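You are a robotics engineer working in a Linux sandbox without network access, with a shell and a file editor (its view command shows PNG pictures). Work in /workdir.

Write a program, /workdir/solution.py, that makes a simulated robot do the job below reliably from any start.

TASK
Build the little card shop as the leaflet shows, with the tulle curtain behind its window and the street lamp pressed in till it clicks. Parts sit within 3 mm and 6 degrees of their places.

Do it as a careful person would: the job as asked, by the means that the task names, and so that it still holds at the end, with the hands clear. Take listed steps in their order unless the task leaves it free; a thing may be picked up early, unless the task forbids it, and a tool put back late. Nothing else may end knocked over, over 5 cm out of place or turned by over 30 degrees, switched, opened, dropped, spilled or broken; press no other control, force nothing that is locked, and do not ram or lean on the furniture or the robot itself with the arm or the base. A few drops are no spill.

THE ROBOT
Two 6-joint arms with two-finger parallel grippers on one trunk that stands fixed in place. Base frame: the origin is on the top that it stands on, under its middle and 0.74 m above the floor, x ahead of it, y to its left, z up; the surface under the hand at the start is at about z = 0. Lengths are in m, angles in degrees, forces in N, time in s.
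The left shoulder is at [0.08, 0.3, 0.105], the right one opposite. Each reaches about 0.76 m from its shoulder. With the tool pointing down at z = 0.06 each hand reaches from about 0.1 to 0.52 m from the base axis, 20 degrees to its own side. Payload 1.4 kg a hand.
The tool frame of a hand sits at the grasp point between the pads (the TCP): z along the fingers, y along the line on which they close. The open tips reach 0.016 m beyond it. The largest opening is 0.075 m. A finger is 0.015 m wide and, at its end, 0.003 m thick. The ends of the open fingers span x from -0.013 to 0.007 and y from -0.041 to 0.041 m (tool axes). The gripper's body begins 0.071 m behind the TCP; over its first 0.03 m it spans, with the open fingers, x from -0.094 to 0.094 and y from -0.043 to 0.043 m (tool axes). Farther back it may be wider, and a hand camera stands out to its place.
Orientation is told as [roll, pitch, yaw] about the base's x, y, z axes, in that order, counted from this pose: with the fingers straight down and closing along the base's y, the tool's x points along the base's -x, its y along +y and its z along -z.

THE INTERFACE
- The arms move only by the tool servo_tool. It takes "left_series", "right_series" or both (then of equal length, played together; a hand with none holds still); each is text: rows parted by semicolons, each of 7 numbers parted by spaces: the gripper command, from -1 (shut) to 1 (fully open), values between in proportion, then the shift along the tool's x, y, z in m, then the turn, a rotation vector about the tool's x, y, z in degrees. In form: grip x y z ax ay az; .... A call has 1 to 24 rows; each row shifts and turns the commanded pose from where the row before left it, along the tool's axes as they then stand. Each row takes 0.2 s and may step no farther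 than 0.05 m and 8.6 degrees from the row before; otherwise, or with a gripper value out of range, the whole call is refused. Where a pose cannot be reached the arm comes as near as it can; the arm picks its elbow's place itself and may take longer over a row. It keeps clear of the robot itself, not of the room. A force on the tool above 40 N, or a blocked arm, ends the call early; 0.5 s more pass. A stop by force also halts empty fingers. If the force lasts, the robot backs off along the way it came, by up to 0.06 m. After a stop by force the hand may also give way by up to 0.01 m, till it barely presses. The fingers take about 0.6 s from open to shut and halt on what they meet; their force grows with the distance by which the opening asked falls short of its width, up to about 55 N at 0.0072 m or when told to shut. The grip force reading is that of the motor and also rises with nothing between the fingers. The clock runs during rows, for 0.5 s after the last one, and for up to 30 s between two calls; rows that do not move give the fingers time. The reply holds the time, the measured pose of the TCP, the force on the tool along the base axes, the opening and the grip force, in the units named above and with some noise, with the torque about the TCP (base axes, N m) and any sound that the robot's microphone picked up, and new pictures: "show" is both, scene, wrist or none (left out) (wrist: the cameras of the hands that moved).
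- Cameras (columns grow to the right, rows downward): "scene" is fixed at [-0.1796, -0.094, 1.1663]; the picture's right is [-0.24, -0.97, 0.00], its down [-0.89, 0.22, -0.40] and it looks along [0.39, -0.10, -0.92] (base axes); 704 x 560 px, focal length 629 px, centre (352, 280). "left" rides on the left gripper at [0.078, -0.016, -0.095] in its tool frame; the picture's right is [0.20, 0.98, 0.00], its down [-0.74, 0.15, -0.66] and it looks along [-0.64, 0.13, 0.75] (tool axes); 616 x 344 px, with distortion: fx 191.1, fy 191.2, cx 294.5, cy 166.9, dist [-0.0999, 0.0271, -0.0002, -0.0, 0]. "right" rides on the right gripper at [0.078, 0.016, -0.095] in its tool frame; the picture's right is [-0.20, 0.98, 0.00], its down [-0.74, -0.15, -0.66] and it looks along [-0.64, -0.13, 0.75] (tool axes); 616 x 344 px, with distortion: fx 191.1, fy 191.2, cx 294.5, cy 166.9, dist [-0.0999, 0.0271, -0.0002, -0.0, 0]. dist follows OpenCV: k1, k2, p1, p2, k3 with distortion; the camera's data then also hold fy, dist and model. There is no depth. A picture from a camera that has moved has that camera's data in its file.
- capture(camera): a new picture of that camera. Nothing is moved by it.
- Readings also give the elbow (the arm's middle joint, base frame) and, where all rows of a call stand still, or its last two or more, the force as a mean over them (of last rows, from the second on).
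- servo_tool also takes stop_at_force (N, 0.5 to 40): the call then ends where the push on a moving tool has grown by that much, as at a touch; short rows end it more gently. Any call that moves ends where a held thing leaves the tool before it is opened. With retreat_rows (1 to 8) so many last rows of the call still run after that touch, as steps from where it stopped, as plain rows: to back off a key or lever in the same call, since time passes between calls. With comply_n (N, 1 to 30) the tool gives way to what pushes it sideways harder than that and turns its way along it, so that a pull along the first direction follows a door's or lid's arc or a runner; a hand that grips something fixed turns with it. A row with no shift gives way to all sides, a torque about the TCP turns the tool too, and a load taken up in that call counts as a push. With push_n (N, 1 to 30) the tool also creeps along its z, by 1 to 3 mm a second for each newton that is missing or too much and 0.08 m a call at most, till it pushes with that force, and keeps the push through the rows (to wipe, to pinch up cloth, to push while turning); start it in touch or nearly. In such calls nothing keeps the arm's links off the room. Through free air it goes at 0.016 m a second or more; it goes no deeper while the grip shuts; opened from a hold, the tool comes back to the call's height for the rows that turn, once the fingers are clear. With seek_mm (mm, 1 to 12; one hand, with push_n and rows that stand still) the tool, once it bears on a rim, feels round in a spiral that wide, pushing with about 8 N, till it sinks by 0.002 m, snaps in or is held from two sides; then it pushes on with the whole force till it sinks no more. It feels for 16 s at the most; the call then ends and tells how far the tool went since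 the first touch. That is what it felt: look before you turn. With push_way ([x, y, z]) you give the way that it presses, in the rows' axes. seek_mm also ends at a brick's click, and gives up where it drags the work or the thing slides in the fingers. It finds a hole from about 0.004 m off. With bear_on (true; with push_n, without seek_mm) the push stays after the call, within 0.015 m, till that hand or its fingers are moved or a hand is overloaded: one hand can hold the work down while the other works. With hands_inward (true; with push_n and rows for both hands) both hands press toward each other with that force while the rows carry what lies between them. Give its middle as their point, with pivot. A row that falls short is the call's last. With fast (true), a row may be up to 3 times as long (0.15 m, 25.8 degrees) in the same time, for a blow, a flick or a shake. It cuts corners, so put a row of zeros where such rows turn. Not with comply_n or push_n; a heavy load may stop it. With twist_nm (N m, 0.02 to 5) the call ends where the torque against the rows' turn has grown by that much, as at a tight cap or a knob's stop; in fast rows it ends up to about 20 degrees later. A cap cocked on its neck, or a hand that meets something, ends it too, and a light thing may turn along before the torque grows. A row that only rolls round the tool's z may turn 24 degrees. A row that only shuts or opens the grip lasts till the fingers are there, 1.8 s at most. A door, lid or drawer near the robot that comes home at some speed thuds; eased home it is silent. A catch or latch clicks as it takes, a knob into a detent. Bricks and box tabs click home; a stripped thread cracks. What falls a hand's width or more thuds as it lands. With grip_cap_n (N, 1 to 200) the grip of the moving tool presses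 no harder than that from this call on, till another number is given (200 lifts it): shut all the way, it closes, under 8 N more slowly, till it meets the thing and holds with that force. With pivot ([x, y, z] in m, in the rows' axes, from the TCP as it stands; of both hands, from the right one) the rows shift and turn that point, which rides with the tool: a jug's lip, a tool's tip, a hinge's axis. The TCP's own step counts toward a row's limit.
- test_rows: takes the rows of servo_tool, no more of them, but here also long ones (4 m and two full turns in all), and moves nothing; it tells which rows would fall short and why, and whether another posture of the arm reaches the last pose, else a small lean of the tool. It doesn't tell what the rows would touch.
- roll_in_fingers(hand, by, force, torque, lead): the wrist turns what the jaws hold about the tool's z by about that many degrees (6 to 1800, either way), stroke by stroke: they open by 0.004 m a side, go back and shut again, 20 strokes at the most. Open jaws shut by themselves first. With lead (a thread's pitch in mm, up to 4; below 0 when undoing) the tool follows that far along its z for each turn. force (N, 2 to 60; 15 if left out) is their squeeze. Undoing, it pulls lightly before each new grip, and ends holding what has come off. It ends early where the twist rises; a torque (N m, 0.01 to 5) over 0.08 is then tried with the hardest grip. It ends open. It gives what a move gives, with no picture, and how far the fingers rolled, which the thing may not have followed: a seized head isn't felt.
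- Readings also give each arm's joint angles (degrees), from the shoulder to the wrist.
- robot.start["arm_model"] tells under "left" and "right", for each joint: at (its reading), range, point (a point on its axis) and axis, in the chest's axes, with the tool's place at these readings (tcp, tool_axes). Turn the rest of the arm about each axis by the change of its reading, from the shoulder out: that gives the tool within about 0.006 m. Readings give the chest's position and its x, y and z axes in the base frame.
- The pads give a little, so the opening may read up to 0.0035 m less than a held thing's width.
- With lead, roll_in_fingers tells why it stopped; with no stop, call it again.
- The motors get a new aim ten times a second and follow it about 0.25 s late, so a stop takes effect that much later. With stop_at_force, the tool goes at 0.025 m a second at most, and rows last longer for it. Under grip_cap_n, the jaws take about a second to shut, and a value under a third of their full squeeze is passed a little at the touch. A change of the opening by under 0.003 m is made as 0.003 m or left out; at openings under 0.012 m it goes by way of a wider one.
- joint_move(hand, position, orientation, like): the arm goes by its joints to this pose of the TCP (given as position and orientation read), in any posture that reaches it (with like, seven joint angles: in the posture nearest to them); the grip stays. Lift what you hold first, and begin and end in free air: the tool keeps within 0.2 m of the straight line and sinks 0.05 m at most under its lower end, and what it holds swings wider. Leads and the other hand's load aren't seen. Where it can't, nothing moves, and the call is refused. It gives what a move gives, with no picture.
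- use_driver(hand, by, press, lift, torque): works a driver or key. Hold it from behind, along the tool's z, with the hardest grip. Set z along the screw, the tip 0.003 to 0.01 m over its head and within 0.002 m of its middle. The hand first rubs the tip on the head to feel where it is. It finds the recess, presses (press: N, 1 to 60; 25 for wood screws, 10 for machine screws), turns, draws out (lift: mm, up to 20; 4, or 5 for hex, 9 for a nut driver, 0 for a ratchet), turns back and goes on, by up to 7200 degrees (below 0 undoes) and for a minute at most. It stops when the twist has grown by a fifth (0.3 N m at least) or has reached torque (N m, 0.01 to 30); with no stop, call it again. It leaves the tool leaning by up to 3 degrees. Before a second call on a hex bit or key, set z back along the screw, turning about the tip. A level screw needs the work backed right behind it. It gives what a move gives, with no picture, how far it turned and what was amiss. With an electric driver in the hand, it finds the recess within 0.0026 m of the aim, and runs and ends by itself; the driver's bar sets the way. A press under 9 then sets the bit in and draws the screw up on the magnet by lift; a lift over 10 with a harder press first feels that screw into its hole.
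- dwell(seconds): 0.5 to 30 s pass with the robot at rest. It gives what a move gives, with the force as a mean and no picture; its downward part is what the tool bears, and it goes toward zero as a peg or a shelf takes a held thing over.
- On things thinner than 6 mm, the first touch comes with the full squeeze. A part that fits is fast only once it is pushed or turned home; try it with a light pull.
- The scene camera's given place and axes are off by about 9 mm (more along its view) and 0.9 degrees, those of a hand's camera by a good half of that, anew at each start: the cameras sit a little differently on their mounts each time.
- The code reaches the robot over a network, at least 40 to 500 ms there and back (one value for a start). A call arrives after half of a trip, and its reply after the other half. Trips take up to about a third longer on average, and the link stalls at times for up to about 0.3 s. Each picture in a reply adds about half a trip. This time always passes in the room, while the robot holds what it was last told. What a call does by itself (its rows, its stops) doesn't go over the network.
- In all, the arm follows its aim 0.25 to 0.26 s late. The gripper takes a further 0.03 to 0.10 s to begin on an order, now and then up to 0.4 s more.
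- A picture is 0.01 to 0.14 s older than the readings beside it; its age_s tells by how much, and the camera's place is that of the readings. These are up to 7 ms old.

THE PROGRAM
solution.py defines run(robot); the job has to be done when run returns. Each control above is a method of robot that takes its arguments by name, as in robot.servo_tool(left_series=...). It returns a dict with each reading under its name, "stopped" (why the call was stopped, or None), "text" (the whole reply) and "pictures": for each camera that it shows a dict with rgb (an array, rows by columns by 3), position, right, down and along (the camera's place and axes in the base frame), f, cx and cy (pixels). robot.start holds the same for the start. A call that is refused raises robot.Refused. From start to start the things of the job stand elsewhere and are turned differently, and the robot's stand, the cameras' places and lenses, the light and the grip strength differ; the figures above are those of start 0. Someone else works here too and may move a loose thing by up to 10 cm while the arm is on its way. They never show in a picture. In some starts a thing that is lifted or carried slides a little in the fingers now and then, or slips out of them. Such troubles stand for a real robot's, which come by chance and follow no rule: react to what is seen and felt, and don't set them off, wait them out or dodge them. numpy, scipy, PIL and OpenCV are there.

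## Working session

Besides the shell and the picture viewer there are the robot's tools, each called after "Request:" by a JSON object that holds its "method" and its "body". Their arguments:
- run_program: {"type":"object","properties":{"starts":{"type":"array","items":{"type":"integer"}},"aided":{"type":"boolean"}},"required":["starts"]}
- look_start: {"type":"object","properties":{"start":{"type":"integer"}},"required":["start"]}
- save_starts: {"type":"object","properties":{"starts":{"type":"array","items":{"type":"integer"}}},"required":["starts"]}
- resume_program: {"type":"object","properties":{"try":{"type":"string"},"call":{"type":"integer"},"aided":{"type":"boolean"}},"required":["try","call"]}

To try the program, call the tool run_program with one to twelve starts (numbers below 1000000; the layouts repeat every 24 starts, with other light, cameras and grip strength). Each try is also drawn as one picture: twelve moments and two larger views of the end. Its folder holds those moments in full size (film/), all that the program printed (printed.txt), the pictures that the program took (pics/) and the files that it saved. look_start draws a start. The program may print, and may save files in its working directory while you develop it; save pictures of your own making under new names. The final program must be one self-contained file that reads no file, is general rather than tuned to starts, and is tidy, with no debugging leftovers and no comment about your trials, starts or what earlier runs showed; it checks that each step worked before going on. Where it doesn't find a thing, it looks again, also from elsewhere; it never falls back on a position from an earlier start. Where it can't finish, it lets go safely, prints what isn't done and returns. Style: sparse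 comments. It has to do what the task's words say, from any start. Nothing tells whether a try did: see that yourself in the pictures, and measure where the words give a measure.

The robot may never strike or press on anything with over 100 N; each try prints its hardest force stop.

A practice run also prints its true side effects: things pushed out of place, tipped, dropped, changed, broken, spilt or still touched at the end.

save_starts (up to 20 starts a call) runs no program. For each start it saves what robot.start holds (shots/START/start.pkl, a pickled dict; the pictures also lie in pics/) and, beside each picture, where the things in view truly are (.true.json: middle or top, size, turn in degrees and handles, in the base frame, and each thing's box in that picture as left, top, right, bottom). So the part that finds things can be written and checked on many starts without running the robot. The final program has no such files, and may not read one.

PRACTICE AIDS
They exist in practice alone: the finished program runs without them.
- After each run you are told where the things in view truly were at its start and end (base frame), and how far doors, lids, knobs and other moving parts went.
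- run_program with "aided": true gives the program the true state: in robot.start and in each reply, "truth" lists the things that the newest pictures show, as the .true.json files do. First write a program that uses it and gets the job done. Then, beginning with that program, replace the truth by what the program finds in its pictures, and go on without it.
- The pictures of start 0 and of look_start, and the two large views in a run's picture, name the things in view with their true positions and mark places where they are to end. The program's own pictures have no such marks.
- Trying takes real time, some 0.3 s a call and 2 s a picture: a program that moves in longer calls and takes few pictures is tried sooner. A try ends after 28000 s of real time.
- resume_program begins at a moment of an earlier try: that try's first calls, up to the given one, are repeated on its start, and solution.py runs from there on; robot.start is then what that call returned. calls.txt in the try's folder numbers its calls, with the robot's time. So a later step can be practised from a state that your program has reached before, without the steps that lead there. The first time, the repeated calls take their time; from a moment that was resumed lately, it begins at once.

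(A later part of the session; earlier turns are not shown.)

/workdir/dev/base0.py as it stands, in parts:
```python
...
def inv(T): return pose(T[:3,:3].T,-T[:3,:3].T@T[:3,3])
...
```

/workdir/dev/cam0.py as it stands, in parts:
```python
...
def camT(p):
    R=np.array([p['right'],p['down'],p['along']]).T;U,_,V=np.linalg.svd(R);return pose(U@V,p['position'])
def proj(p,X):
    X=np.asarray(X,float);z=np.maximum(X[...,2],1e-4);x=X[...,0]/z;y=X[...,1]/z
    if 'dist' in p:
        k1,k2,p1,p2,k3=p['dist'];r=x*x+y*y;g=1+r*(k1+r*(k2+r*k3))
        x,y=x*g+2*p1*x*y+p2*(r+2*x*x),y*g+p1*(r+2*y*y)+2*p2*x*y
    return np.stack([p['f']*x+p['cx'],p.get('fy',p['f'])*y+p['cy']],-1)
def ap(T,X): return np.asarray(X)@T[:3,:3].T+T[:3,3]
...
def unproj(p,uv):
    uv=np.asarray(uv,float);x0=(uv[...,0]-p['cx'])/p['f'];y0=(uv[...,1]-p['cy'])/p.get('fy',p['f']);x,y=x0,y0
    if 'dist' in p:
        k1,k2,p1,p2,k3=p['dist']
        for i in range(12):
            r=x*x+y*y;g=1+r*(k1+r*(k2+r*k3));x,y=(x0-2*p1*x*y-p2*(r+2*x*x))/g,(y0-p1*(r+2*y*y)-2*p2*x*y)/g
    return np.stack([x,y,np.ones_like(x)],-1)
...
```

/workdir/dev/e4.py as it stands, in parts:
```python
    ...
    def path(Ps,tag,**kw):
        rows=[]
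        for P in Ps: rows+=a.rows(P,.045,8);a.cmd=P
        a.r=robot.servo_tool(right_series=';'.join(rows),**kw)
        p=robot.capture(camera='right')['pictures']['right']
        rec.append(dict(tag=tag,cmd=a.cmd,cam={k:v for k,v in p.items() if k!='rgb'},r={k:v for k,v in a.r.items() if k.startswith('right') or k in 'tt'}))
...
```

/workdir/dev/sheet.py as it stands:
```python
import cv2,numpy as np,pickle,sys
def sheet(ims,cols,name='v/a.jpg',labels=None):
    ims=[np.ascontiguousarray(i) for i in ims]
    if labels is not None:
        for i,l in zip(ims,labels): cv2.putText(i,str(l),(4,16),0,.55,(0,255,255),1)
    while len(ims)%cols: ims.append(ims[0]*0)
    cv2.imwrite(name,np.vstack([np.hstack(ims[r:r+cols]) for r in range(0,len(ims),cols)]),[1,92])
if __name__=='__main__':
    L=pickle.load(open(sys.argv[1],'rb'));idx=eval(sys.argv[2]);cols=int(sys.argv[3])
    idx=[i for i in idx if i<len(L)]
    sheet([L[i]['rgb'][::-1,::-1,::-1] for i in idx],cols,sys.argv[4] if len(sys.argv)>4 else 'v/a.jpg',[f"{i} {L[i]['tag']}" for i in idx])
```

View /workdir/v/a.jpg

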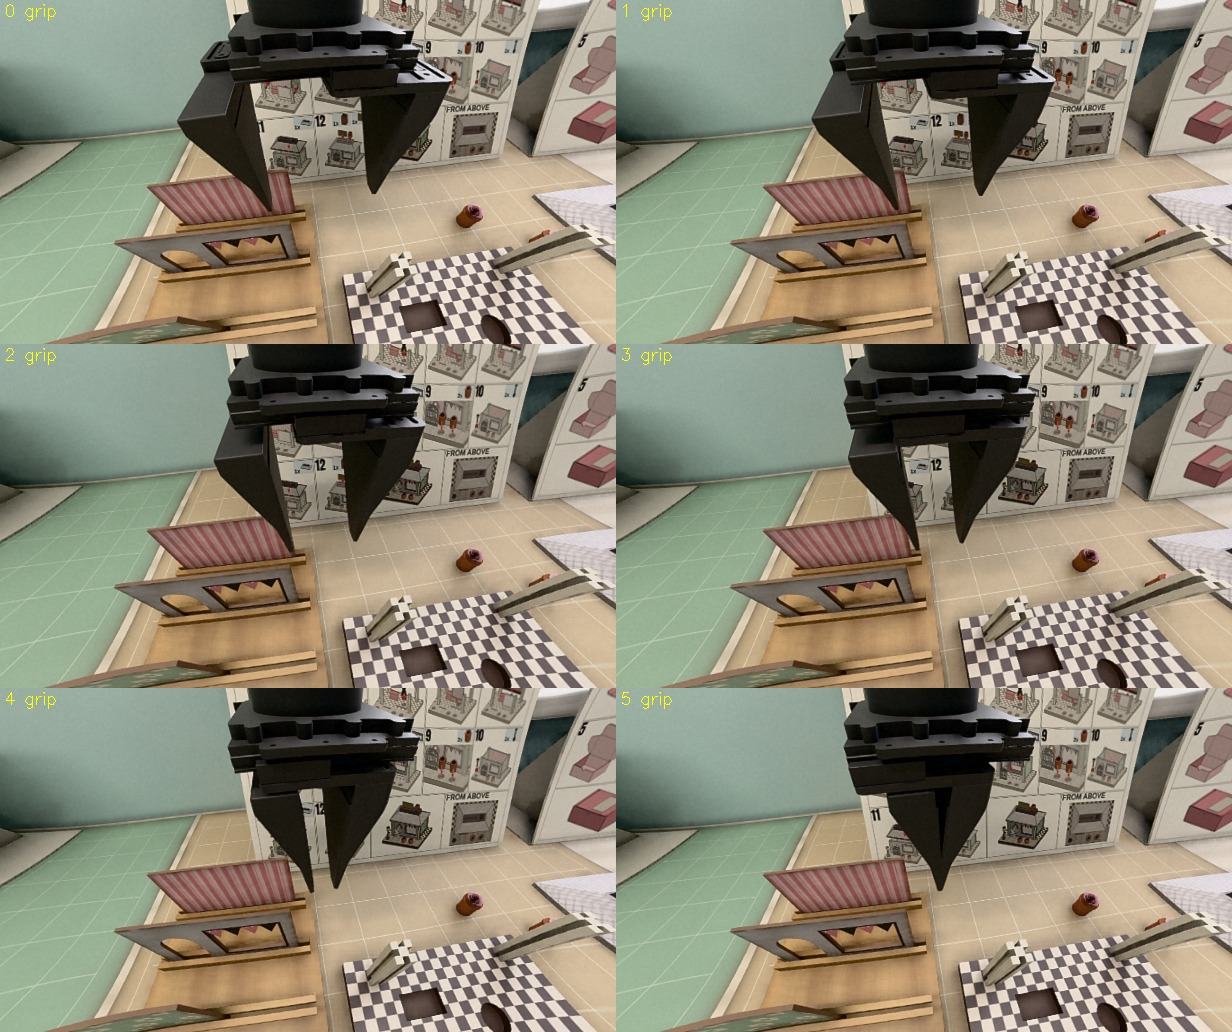

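View /workdir/v/b.jpg

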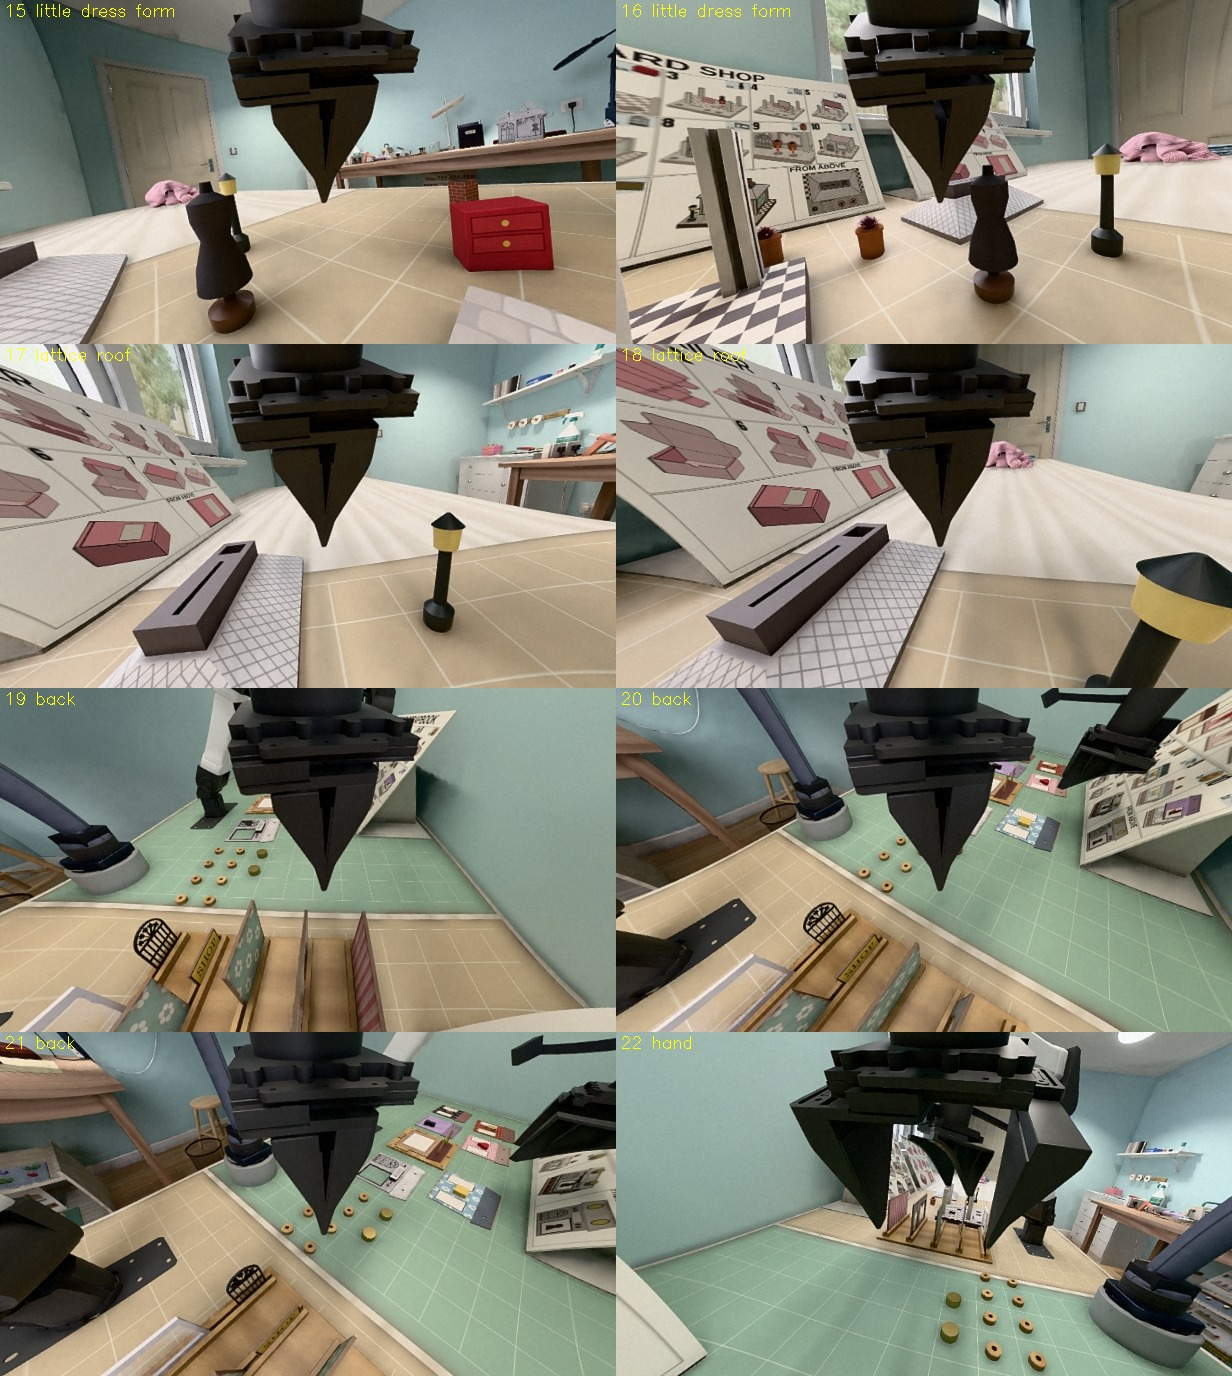

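```bash
cd /workdir; cat > /tmp/z.py <<'E'
import sys;sys.path.insert(0,'/workdir/dev')
from cam0 import *
L=pickle.load(open('runs/008_start7/log.pkl','rb'))
def crop(i,x0,y0,w,h,s,flip=True):
    im=L[i]['rgb'][::-1,::-1,::-1] if flip else L[i]['rgb'][...,::-1]
    im=cv2.resize(im[y0:y0+h,x0:x0+w],None,fx=s,fy=s,interpolation=cv2.INTER_CUBIC)
    return (255*(im/255.)**.7).astype(np.uint8)
sheet([crop(19,100,184,300,160,2.6),crop(20,100,184,300,160,2.6),crop(22,150,40,300,160,2.6),crop(26,150,40,300,160,2.6),crop(24,150,40,300,160,2.6),crop(28,150,40,300,160,2.6)],2,'v/a.jpg')
sheet([crop(i,0,0,704,560,1,False) for i in (23,27,29,31)],2,'v/b.jpg')
E
python /tmp/z.py
```

```text
(no output)
```

View /workdir/v/a.jpg

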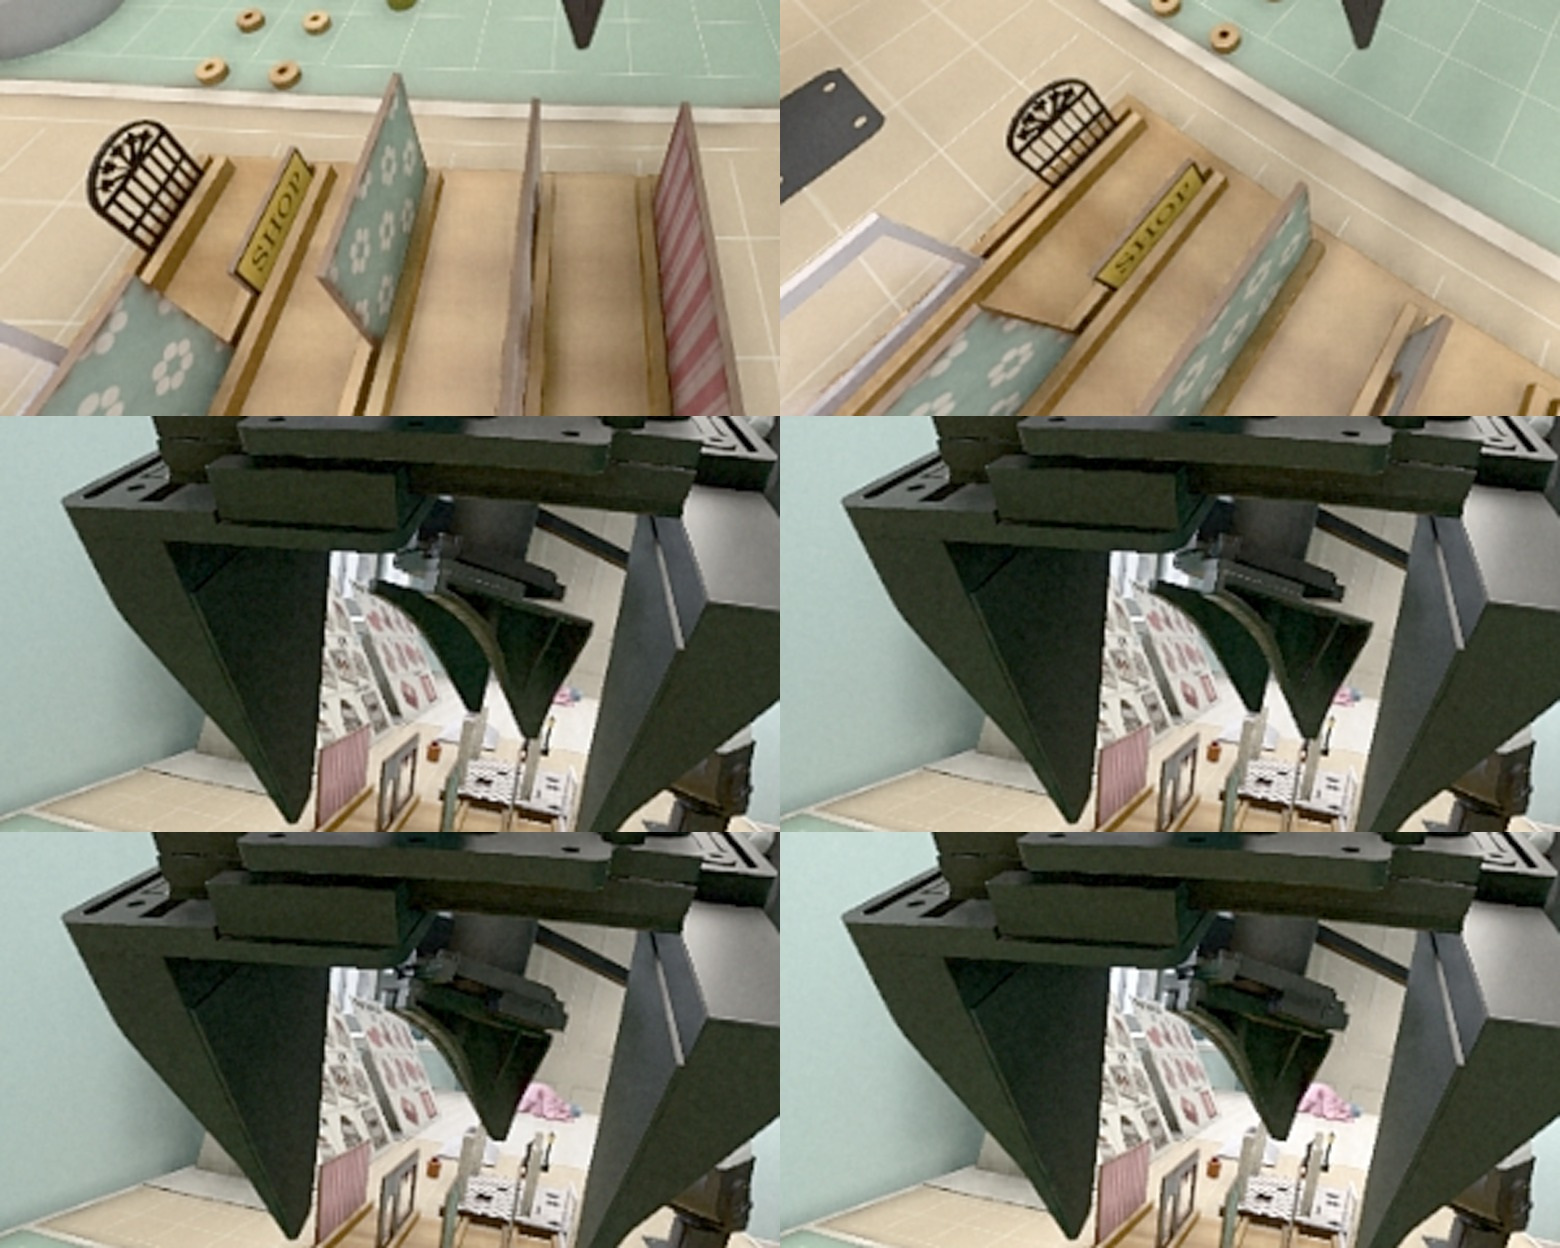

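View /workdir/v/b.jpg

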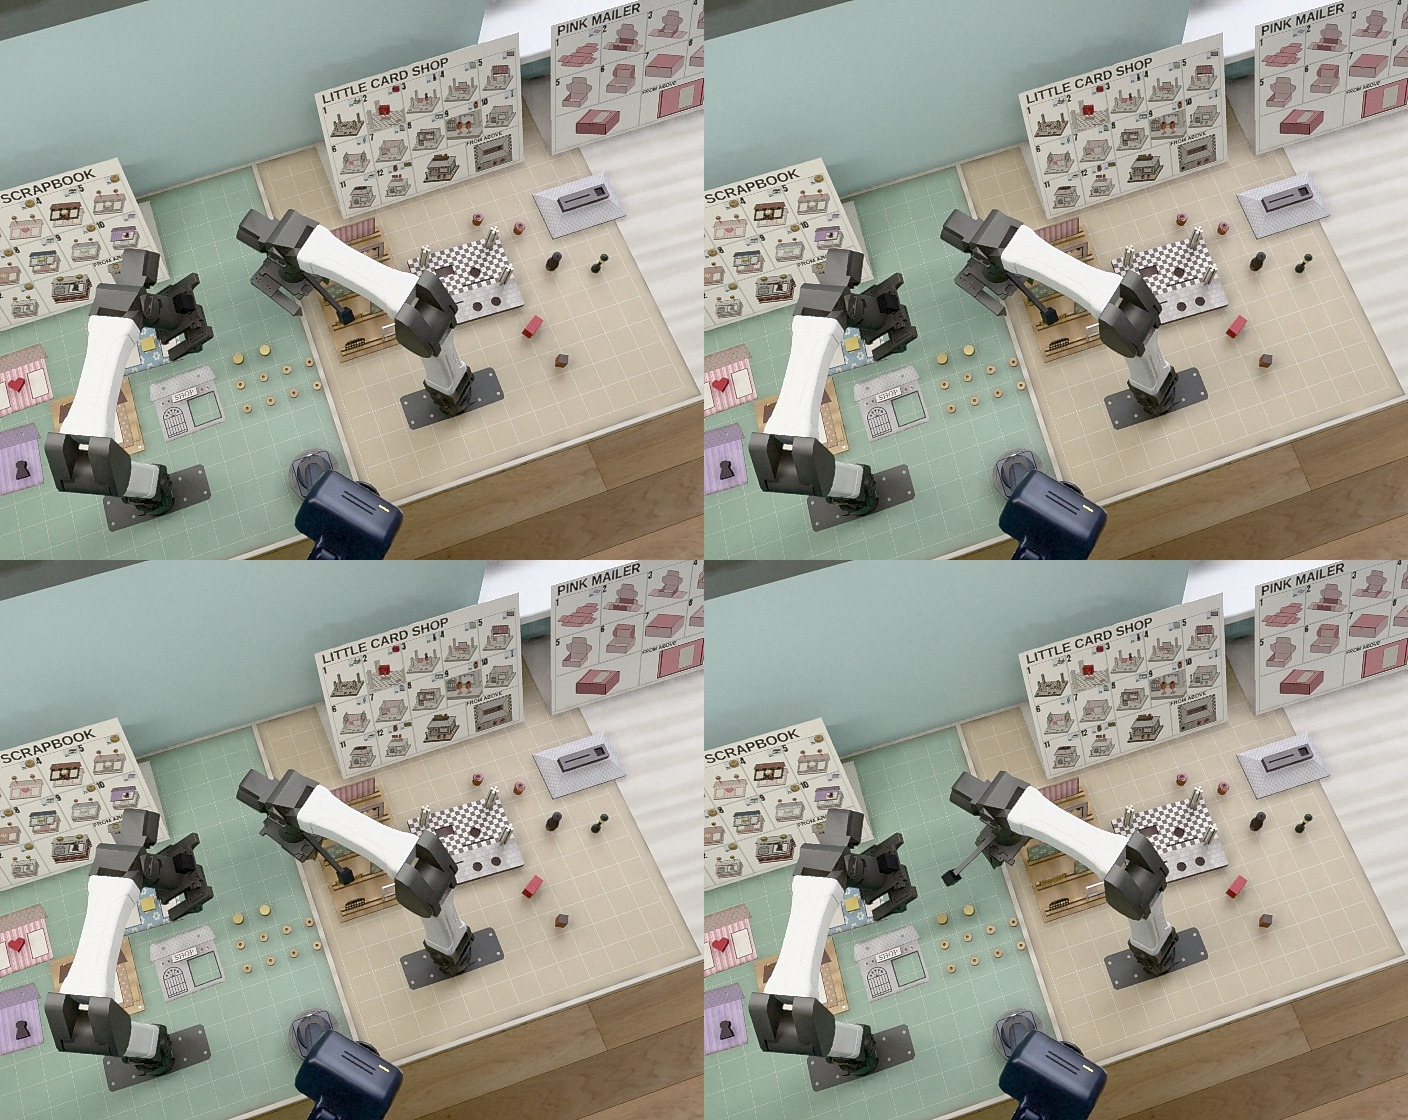

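```bash
cd /workdir; cat > /tmp/z.py <<'E'
import sys;sys.path.insert(0,'/workdir/dev')
from cam0 import *
L=pickle.load(open('runs/008_start7/log.pkl','rb'))
def crop(i,x0,y0,w,h,s,g=.5):
    im=L[i]['rgb'][...,::-1]
    im=cv2.resize(im[y0:y0+h,x0:x0+w],None,fx=s,fy=s,interpolation=cv2.INTER_CUBIC)
    im=(255*(im/255.)**g).astype(np.uint8)
    for x in range((x0//20+1)*20,x0+w,20):
        X=int((x-x0+.5)*s);cv2.line(im,(X,0),(X,6),(0,0,255));cv2.putText(im,str(x),(X-12,18),0,.4,(0,0,255))
    for y in range((y0//20+1)*20,y0+h,20):
        Y=int((y-y0+.5)*s);cv2.line(im,(0,Y),(6,Y),(0,0,255));cv2.putText(im,str(y),(8,Y+4),0,.4,(0,0,255))
    return im
if __name__=='__main__':
  sheet([crop(i,150,120,300,200,2.6) for i in (0,2,4,5)],2,'v/a.jpg')
  sheet([crop(i,230,170,130,120,6) for i in (22,24)],2,'v/b.jpg')
E
python /tmp/z.py
```

```text
(no output)
```

View /workdir/v/a.jpg

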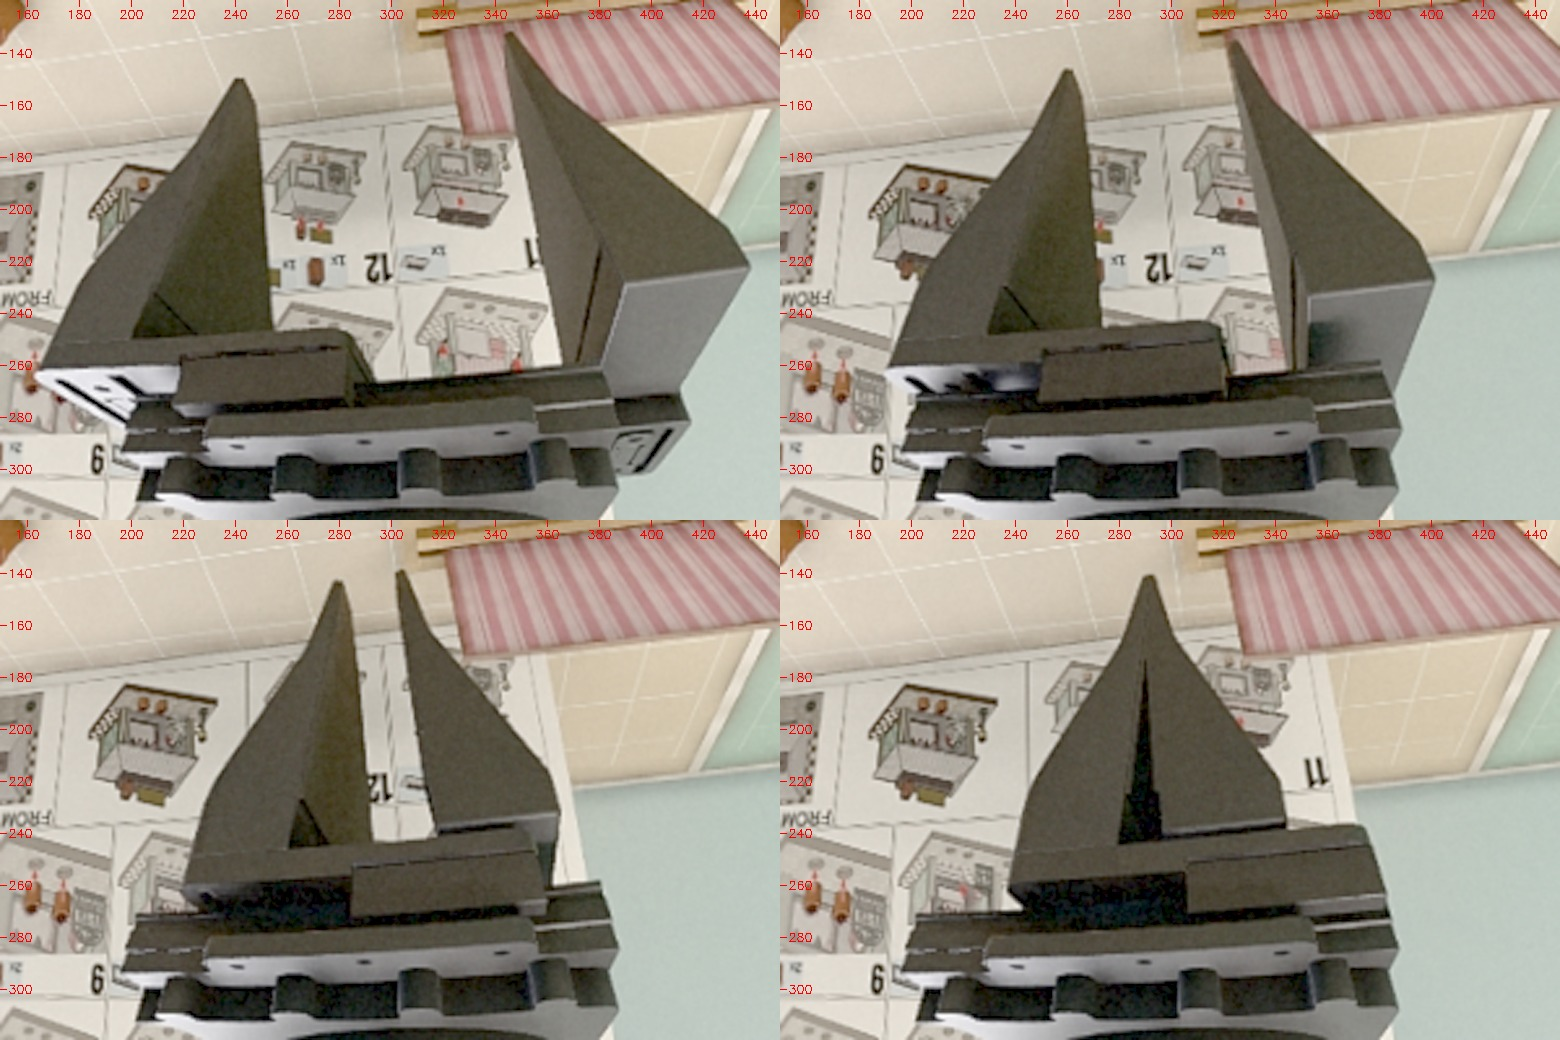

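View /workdir/v/b.jpg

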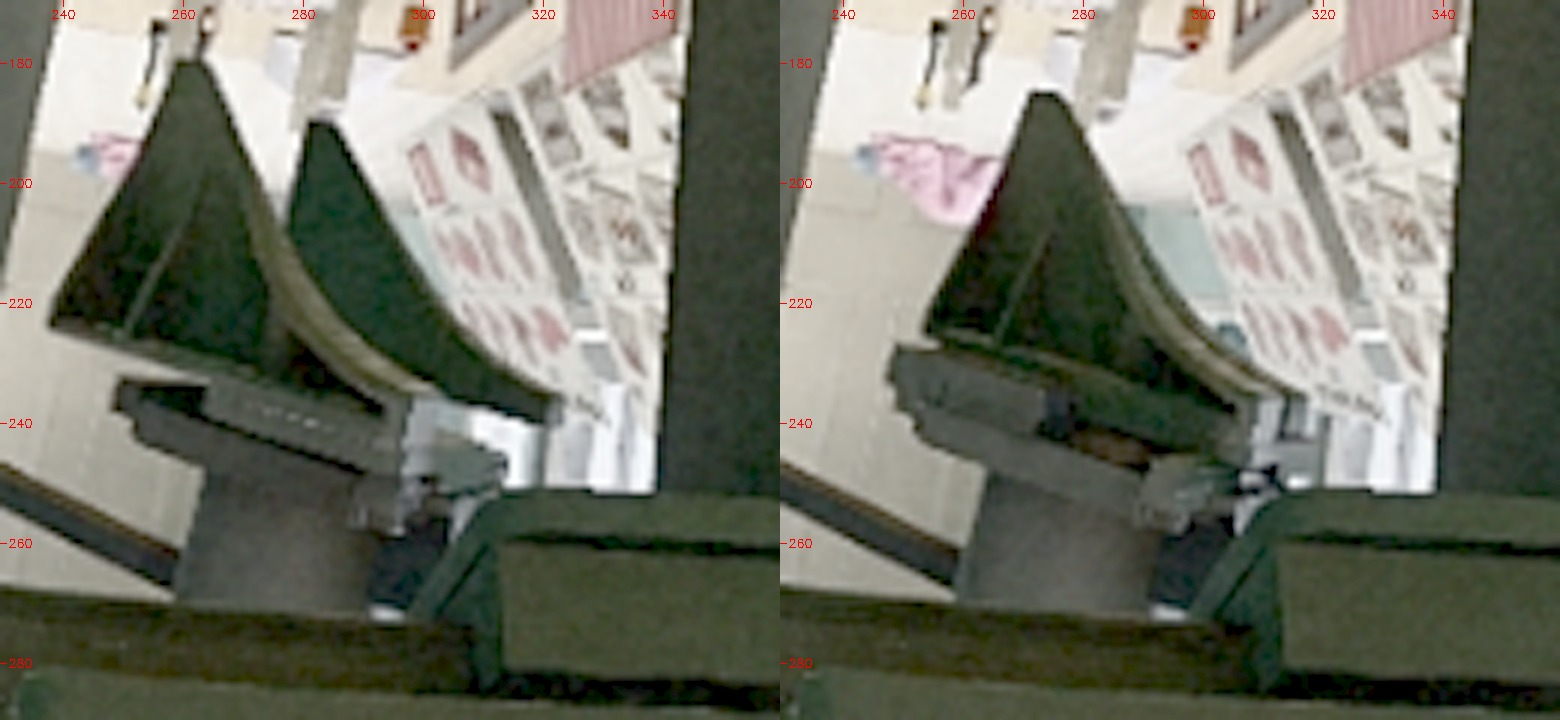

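```bash
cd /workdir; cat > /tmp/z2.py <<'E'
import sys;sys.path.insert(0,'/workdir/dev')
from cam0 import *
L=pickle.load(open('runs/008_start7/log.pkl','rb'))
M=np.array([[-0.20277,-0.73895,-0.64252,0.07671],[0.97923,-0.15286,-0.13323,0.0164],[0.00023,-0.65619,0.7546,-0.09386],[0,0,0,1]])
p=L[0];gaps=np.array([75.1,45,14.9,0])/1000
def tri(uvs,sg):
    r=least_squares(lambda X:np.array([proj(p,ap(inv(M),X+[0,sg*g/2,0]))-uv for g,uv in zip(gaps,uvs)]).ravel(),[0,0,0.])
    return r.x*1000,np.abs(r.fun).max()
for n,u,s in [('tipR',[(346,132),(324.5,136),(303.5,139),(292.5,141)],1),('tipL',[(241.5,149.5),(260,146),(279.5,143),(290,141.5)],-1),('in',[(389.5,228),(353,233),(318,238),(297,239)],1),('out',[(438,222),(401,227),(364,232),(344,235)],1),('knee',[(430,208),(395,213),(360,218),(341,219)],1),('bend',[(364,157),(338,159),(315,163),(302,165)],1),('Lknee',[(184,224),(207,222),(230,219),(245,220)],-1),('Lout',[(164,264),(192,263),(221,264),(237,262)],-1)]:
    print(n,*tri(np.array(u),s))
p=L[24];C=camT(p);T=p['T'];A=inv(T)@C
def onp(uv,y):
    d=unproj(p,uv)@A[:3,:3].T;return (A[:3,3]+d*((y-A[1,3])/d[:,1])[:,None])*1000
print(A)
print(onp(np.array([(271,185.5),(276,185),(279,188),(285,200),(290,211),(297,222),(306,231),(316,236),(267,198),(261,210)]),0))
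print(onp(np.array([(254,224),(308,236),(266,226)]),.02))
print(onp(np.array([(248,227),(248,235),(320,236),(320,248)]),.03))
print(onp(np.array([(263,243),(259,268),(292,262)]),.0))
E
python /tmp/z2.py
```

```text
tipR [ 3.4514 -0.0059 20.3864] 0.3578601627650926
tipL [ 2.1276 -2.6648 23.151 ] 0.3963613063210687
in [  2.8543   2.8604 -53.9558] 1.8287902611853042
out [  2.8089  22.1065 -54.1311] 0.8329441766259151
knee [  3.3052  22.0805 -47.4257] 0.9235244553925099
bend [ 0.1091  5.5418 -3.5373] 1.2858320257912226
Lknee [ -2.9266 -27.6969 -35.8759] 1.606656978596959
Lout [  0.6187 -24.6547 -60.5922] 1.5346735946441754
[[-0.9254 -0.0756  0.3715 -0.1631]
 [-0.3388 -0.275  -0.8998  0.3083]
 [ 0.1702 -0.9585  0.2288 -0.0335]
 [ 0.      0.      0.      1.    ]]
[[  3.4804   0.       6.3182]
 [ -6.3726   0.       8.3856]
 [-13.4241   0.       3.7033]
 [-29.1294   0.     -15.691 ]
 [-41.8616   0.     -32.723 ]
 [-57.4676   0.     -48.4091]
 [-75.0835   0.     -59.6706]
 [-92.4851   0.     -64.1452]
 [  6.5252   0.     -17.1604]
 [ 13.7892   0.     -40.0589]]
[[ 10.2335  20.     -64.5293]
 [-85.0587  20.     -64.5243]
 [-12.7666  20.     -63.3507]]
[[  14.2499   30.      -70.2813]
 [  11.17     30.      -82.5248]
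 [-105.0489   30.      -60.0585]
 [-107.5084   30.      -76.0596]]
[[  -2.8376    0.      -94.3975]
 [  -4.243     0.     -135.7841]
 [ -60.3038    0.     -111.5834]]
```

```bash
cd /workdir; python - <<'E'
import json,pickle
t=json.load(open('shots/7/pics/000_scene.true.json')) if __import__('os').path.exists('shots/7/pics/000_scene.true.json') else None
import glob
if t is None: print(glob.glob('shots/7/*/*')+glob.glob('shots/7/*'))
else:
  for x in (t if isinstance(t,list) else t.get('things',t)): print(str(x)[:260])
s=pickle.load(open('shots/7/start.pkl','rb'));print({k:(v if k!='rgb' else 0) for k,v in s['pictures']['right'].items()})
E
cat t6.py | head -60
```

```text
{'name': 'shop plinth', 'centre': [0.277, -0.409, 0.051], 'size': [0.2, 0.16, 0.101], 'yaw': -91.0, 'tilt': 0, 'foot_top_z': [0.0, 0.101], 'box': [406, 225, 524, 333]}
{'name': 'striped rear wall', 'centre': [0.441, -0.2, 0.048], 'size': [0.137, 0.003, 0.084], 'yaw': -90.0, 'tilt': 2, 'foot_top_z': [0.006, 0.09], 'box': [310, 220, 374, 253]}
{'name': 'short side wall', 'centre': [0.273, -0.24, 0.048], 'size': [0.077, 0.003, 0.084], 'yaw': -90.0, 'tilt': 2, 'foot_top_z': [0.006, 0.09], 'box': [370, 289, 408, 315]}
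{'name': 'short side wall', 'centre': [0.329, -0.16, 0.048], 'size': [0.077, 0.003, 0.084], 'yaw': -90.0, 'tilt': 2, 'foot_top_z': [0.006, 0.09], 'box': [322, 276, 360, 302]}
{'name': 'shop front wall', 'centre': [0.385, -0.2, 0.048], 'size': [0.137, 0.003, 0.084], 'yaw': -90.0, 'tilt': 2, 'foot_top_z': [0.006, 0.09], 'box': [319, 241, 384, 276]}
{'name': 'tulle curtain', 'centre': [0.217, -0.24, 0.045], 'size': [0.066, 0.003, 0.078], 'yaw': -90.0, 'tilt': 2, 'foot_top_z': [0.006, 0.084], 'box': [382, 317, 415, 339]}
{'name': 'arched gate', 'centre': [0.215, -0.15, 0.04], 'size': [0.04, 0.003, 0.068], 'yaw': -90.0, 'tilt': 0, 'foot_top_z': [0.006, 0.074], 'box': [345, 338, 365, 351]}
{'name': 'little dress form', 'centre': [0.254, -0.595, 0.035], 'size': [0.026, 0.026, 0.07], 'yaw': 125.0, 'tilt': 0, 'foot_top_z': [0.0, 0.07], 'box': [545, 252, 562, 272]}
{'name': 'little shop counter', 'centre': [0.142, -0.502, 0.017], 'size': [0.038, 0.02, 0.034], 'yaw': -58.0, 'tilt': 0, 'foot_top_z': [0.0, 0.034], 'box': [522, 315, 543, 339]}
{'name': 'little rose pot', 'centre': [0.352, -0.561, 0.016], 'size': [0.023, 0.023, 0.032], 'yaw': -112.0, 'tilt': 0, 'foot_top_z': [0.0, 0.032], 'box': [513, 221, 525, 235]}
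{'name': 'little rose pot', 'centre': [0.399, -0.486, 0.016], 'size': [0.023, 0.023, 0.032], 'yaw': -54.0, 'tilt': 0, 'foot_top_z': [0.0, 0.032], 'box': [472, 212, 484, 226]}
{'name': 'lattice roof', 'centre': [0.365, -0.708, 0.023], 'size': [0.17, 0.11, 0.046], 'yaw': -90.0, 'tilt': 0, 'foot_top_z': [0.0, 0.046], 'box': [532, 172, 626, 240]}
{'name': 'roof sign', 'centre': [0.271, -0.155, 0.024], 'size': [0.056, 0.003, 0.036], 'yaw': -90.0, 'tilt': 0, 'foot_top_z': [0.006, 0.042], 'box': [335, 313, 362, 326]}
{'name': 'brick chimney', 'centre': [0.058, -0.53, 0.017], 'size': [0.018, 0.018, 0.034], 'yaw': 61.0, 'tilt': 0, 'foot_top_z': [0.0, 0.034], 'box': [555, 354, 569, 368]}
{'name': 'little street lamp', 'centre': [0.219, -0.68, 0.038], 'size': [0.018, 0.018, 0.076], 'yaw': 113.0, 'tilt': 0, 'foot_top_z': [0.0, 0.076], 'box': [591, 254, 609, 273]}
{'name': 'blue house page', 'centre': [0.37, 0.245, 0.005], 'size': [0.138, 0.122, 0.011], 'yaw': -92.0, 'tilt': 0, 'foot_top_z': [0.0, 0.011], 'box': [112, 304, 184, 376]}
{'position': array([ 0.3228, -0.2797,  0.2178]), 'right': array([ 2.090e-01,  9.779e-01, -5.000e-04]), 'down': array([ 0.7596, -0.1621,  0.6299]), 'along': array([ 0.6159, -0.1321, -0.7767]), 'f': 191.1, 'cx': 294.5, 'cy': 166.9, 'fy': 191.2, 'dist': array([-0.0999,  0.0271, -0.0002, -0.    ,  0.    ]), 'model': 'radial', 'age_s': 0.028, 'rgb': 0}
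import sys;sys.path.insert(0,'dev')
from cam0 import *
np.set_printoptions(precision=2)
D,M=pickle.load(open('v/D.pkl','rb'))
MASS=[(1.3,1,[.08,-.3,.24]),(.9,2,[.2,-.3,.41]),(.45,3,[.35,-.3,.39]),(.4,4,[.325,-.3,.345]),(.7,5,[.322,-.3,.275])]
def grav(q):
    T=np.eye(4);ps=[];ax=[];Ts=[]
    for j in range(6):
        ps.append(T[:3,:3]@JP[j]+T[:3,3]);ax.append(T[:3,:3]@JA[j])
        R=rot(JA[j]*math.radians(q[j]-Q0[j]));T=T@pose(R,JP[j]-R@JP[j]);Ts.append(T)
    t=np.zeros(6)
    for m,l,c in MASS:
        c=ap(Ts[l],c)
        for j in range(l+1): t[j]+=np.cross(c-ps[j],[0,0,-9.81*m])@ax[j]
    return t
for r in D:
    L=D[r]
    s=np.ones(6)*0;prev=None;bl=None
    for d in L:
        if prev is not None: d['dq']=d['qp']-prev
        else: d['dq']=np.zeros(6)
        prev=d['qp'];d['g']=grav(d['qp'])
    X=np.array([(d['qc']-d['qp']) for d in L[50:]]);S=np.array([np.sign(d['dq'])*(np.abs(d['dq'])>2) for d in L[50:]])
    print(r)
    for j in range(6): print(' lag',j,[ (X[S[:,j]==s,j].mean().round(2),X[S[:,j]==s,j].std().round(2)) for s in (1,-1)])
    G=[d for d in L if 'Tp' in d and d['ok'].sum()>60 and d['marg']>25]
    W0=camT(G[0])@G[0]['Tp'];yaw=np.degrees(np.arctan2(W0[1,0],W0[0,0]))
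    def model(v,d,use):
        dq=v[9:15]+use[0]*v[15:21]*d['g']+use[1]*v[21:27]*np.clip(d['dq']/.5,-1,1)
        C=fk(d['qp']+dq)@M@dT(v[3:9]*[.001,.001,.001,.01745,.01745,.01745]);W=pose(Rz(yaw+v[2]),[W0[0,3]+v[0]/1000,W0[1,3]+v[1]/1000,.017])
        return C,W
    def res(v,use,GG):
        o=[]
        for d in GG:
            C,W=model(v,d,use);E=(W@inv(d['Tp'])@inv(M))@inv(C@inv(M));Tt=C@inv(M)
            o.append(np.r_[(ap(E,Tt[:3,3])-Tt[:3,3])*1000,np.degrees(rvec(E[:3,:3]))*3])
        return np.r_[np.ravel(o),v*.02]
    GG=[d for d in G if d['tag']=='rand']
    for use in [(0,0),(1,0),(1,1)]:
        f=least_squares(res,np.zeros(27),args=(use,GG));e=f.fun[:-27].reshape(-1,6);v=f.x
        print(use,len(GG),'rms mm',e[:,:3].std(0),'deg',e[:,3:].std(0)/3,'\n   W',v[:3],'cam',v[3:9],'off',v[9:15],'flex',v[15:21],'bl',v[21:27])
    print(np.ptp([d['g'] for d in GG],axis=0),np.mean([d['g'] for d in GG],axis=0))
    if r=='006_start7':
        C,W=model(v,G[0],use)
        for d in L[:50]:
            qt=ik(W@inv(d['Tp'])@inv(M@dT(v[3:9]*[.001,.001,.001,.01745,.01745,.01745])),d['qp'])[0]
            print(d['qp']-L[0]['qp'],qt-d['qp'])
```

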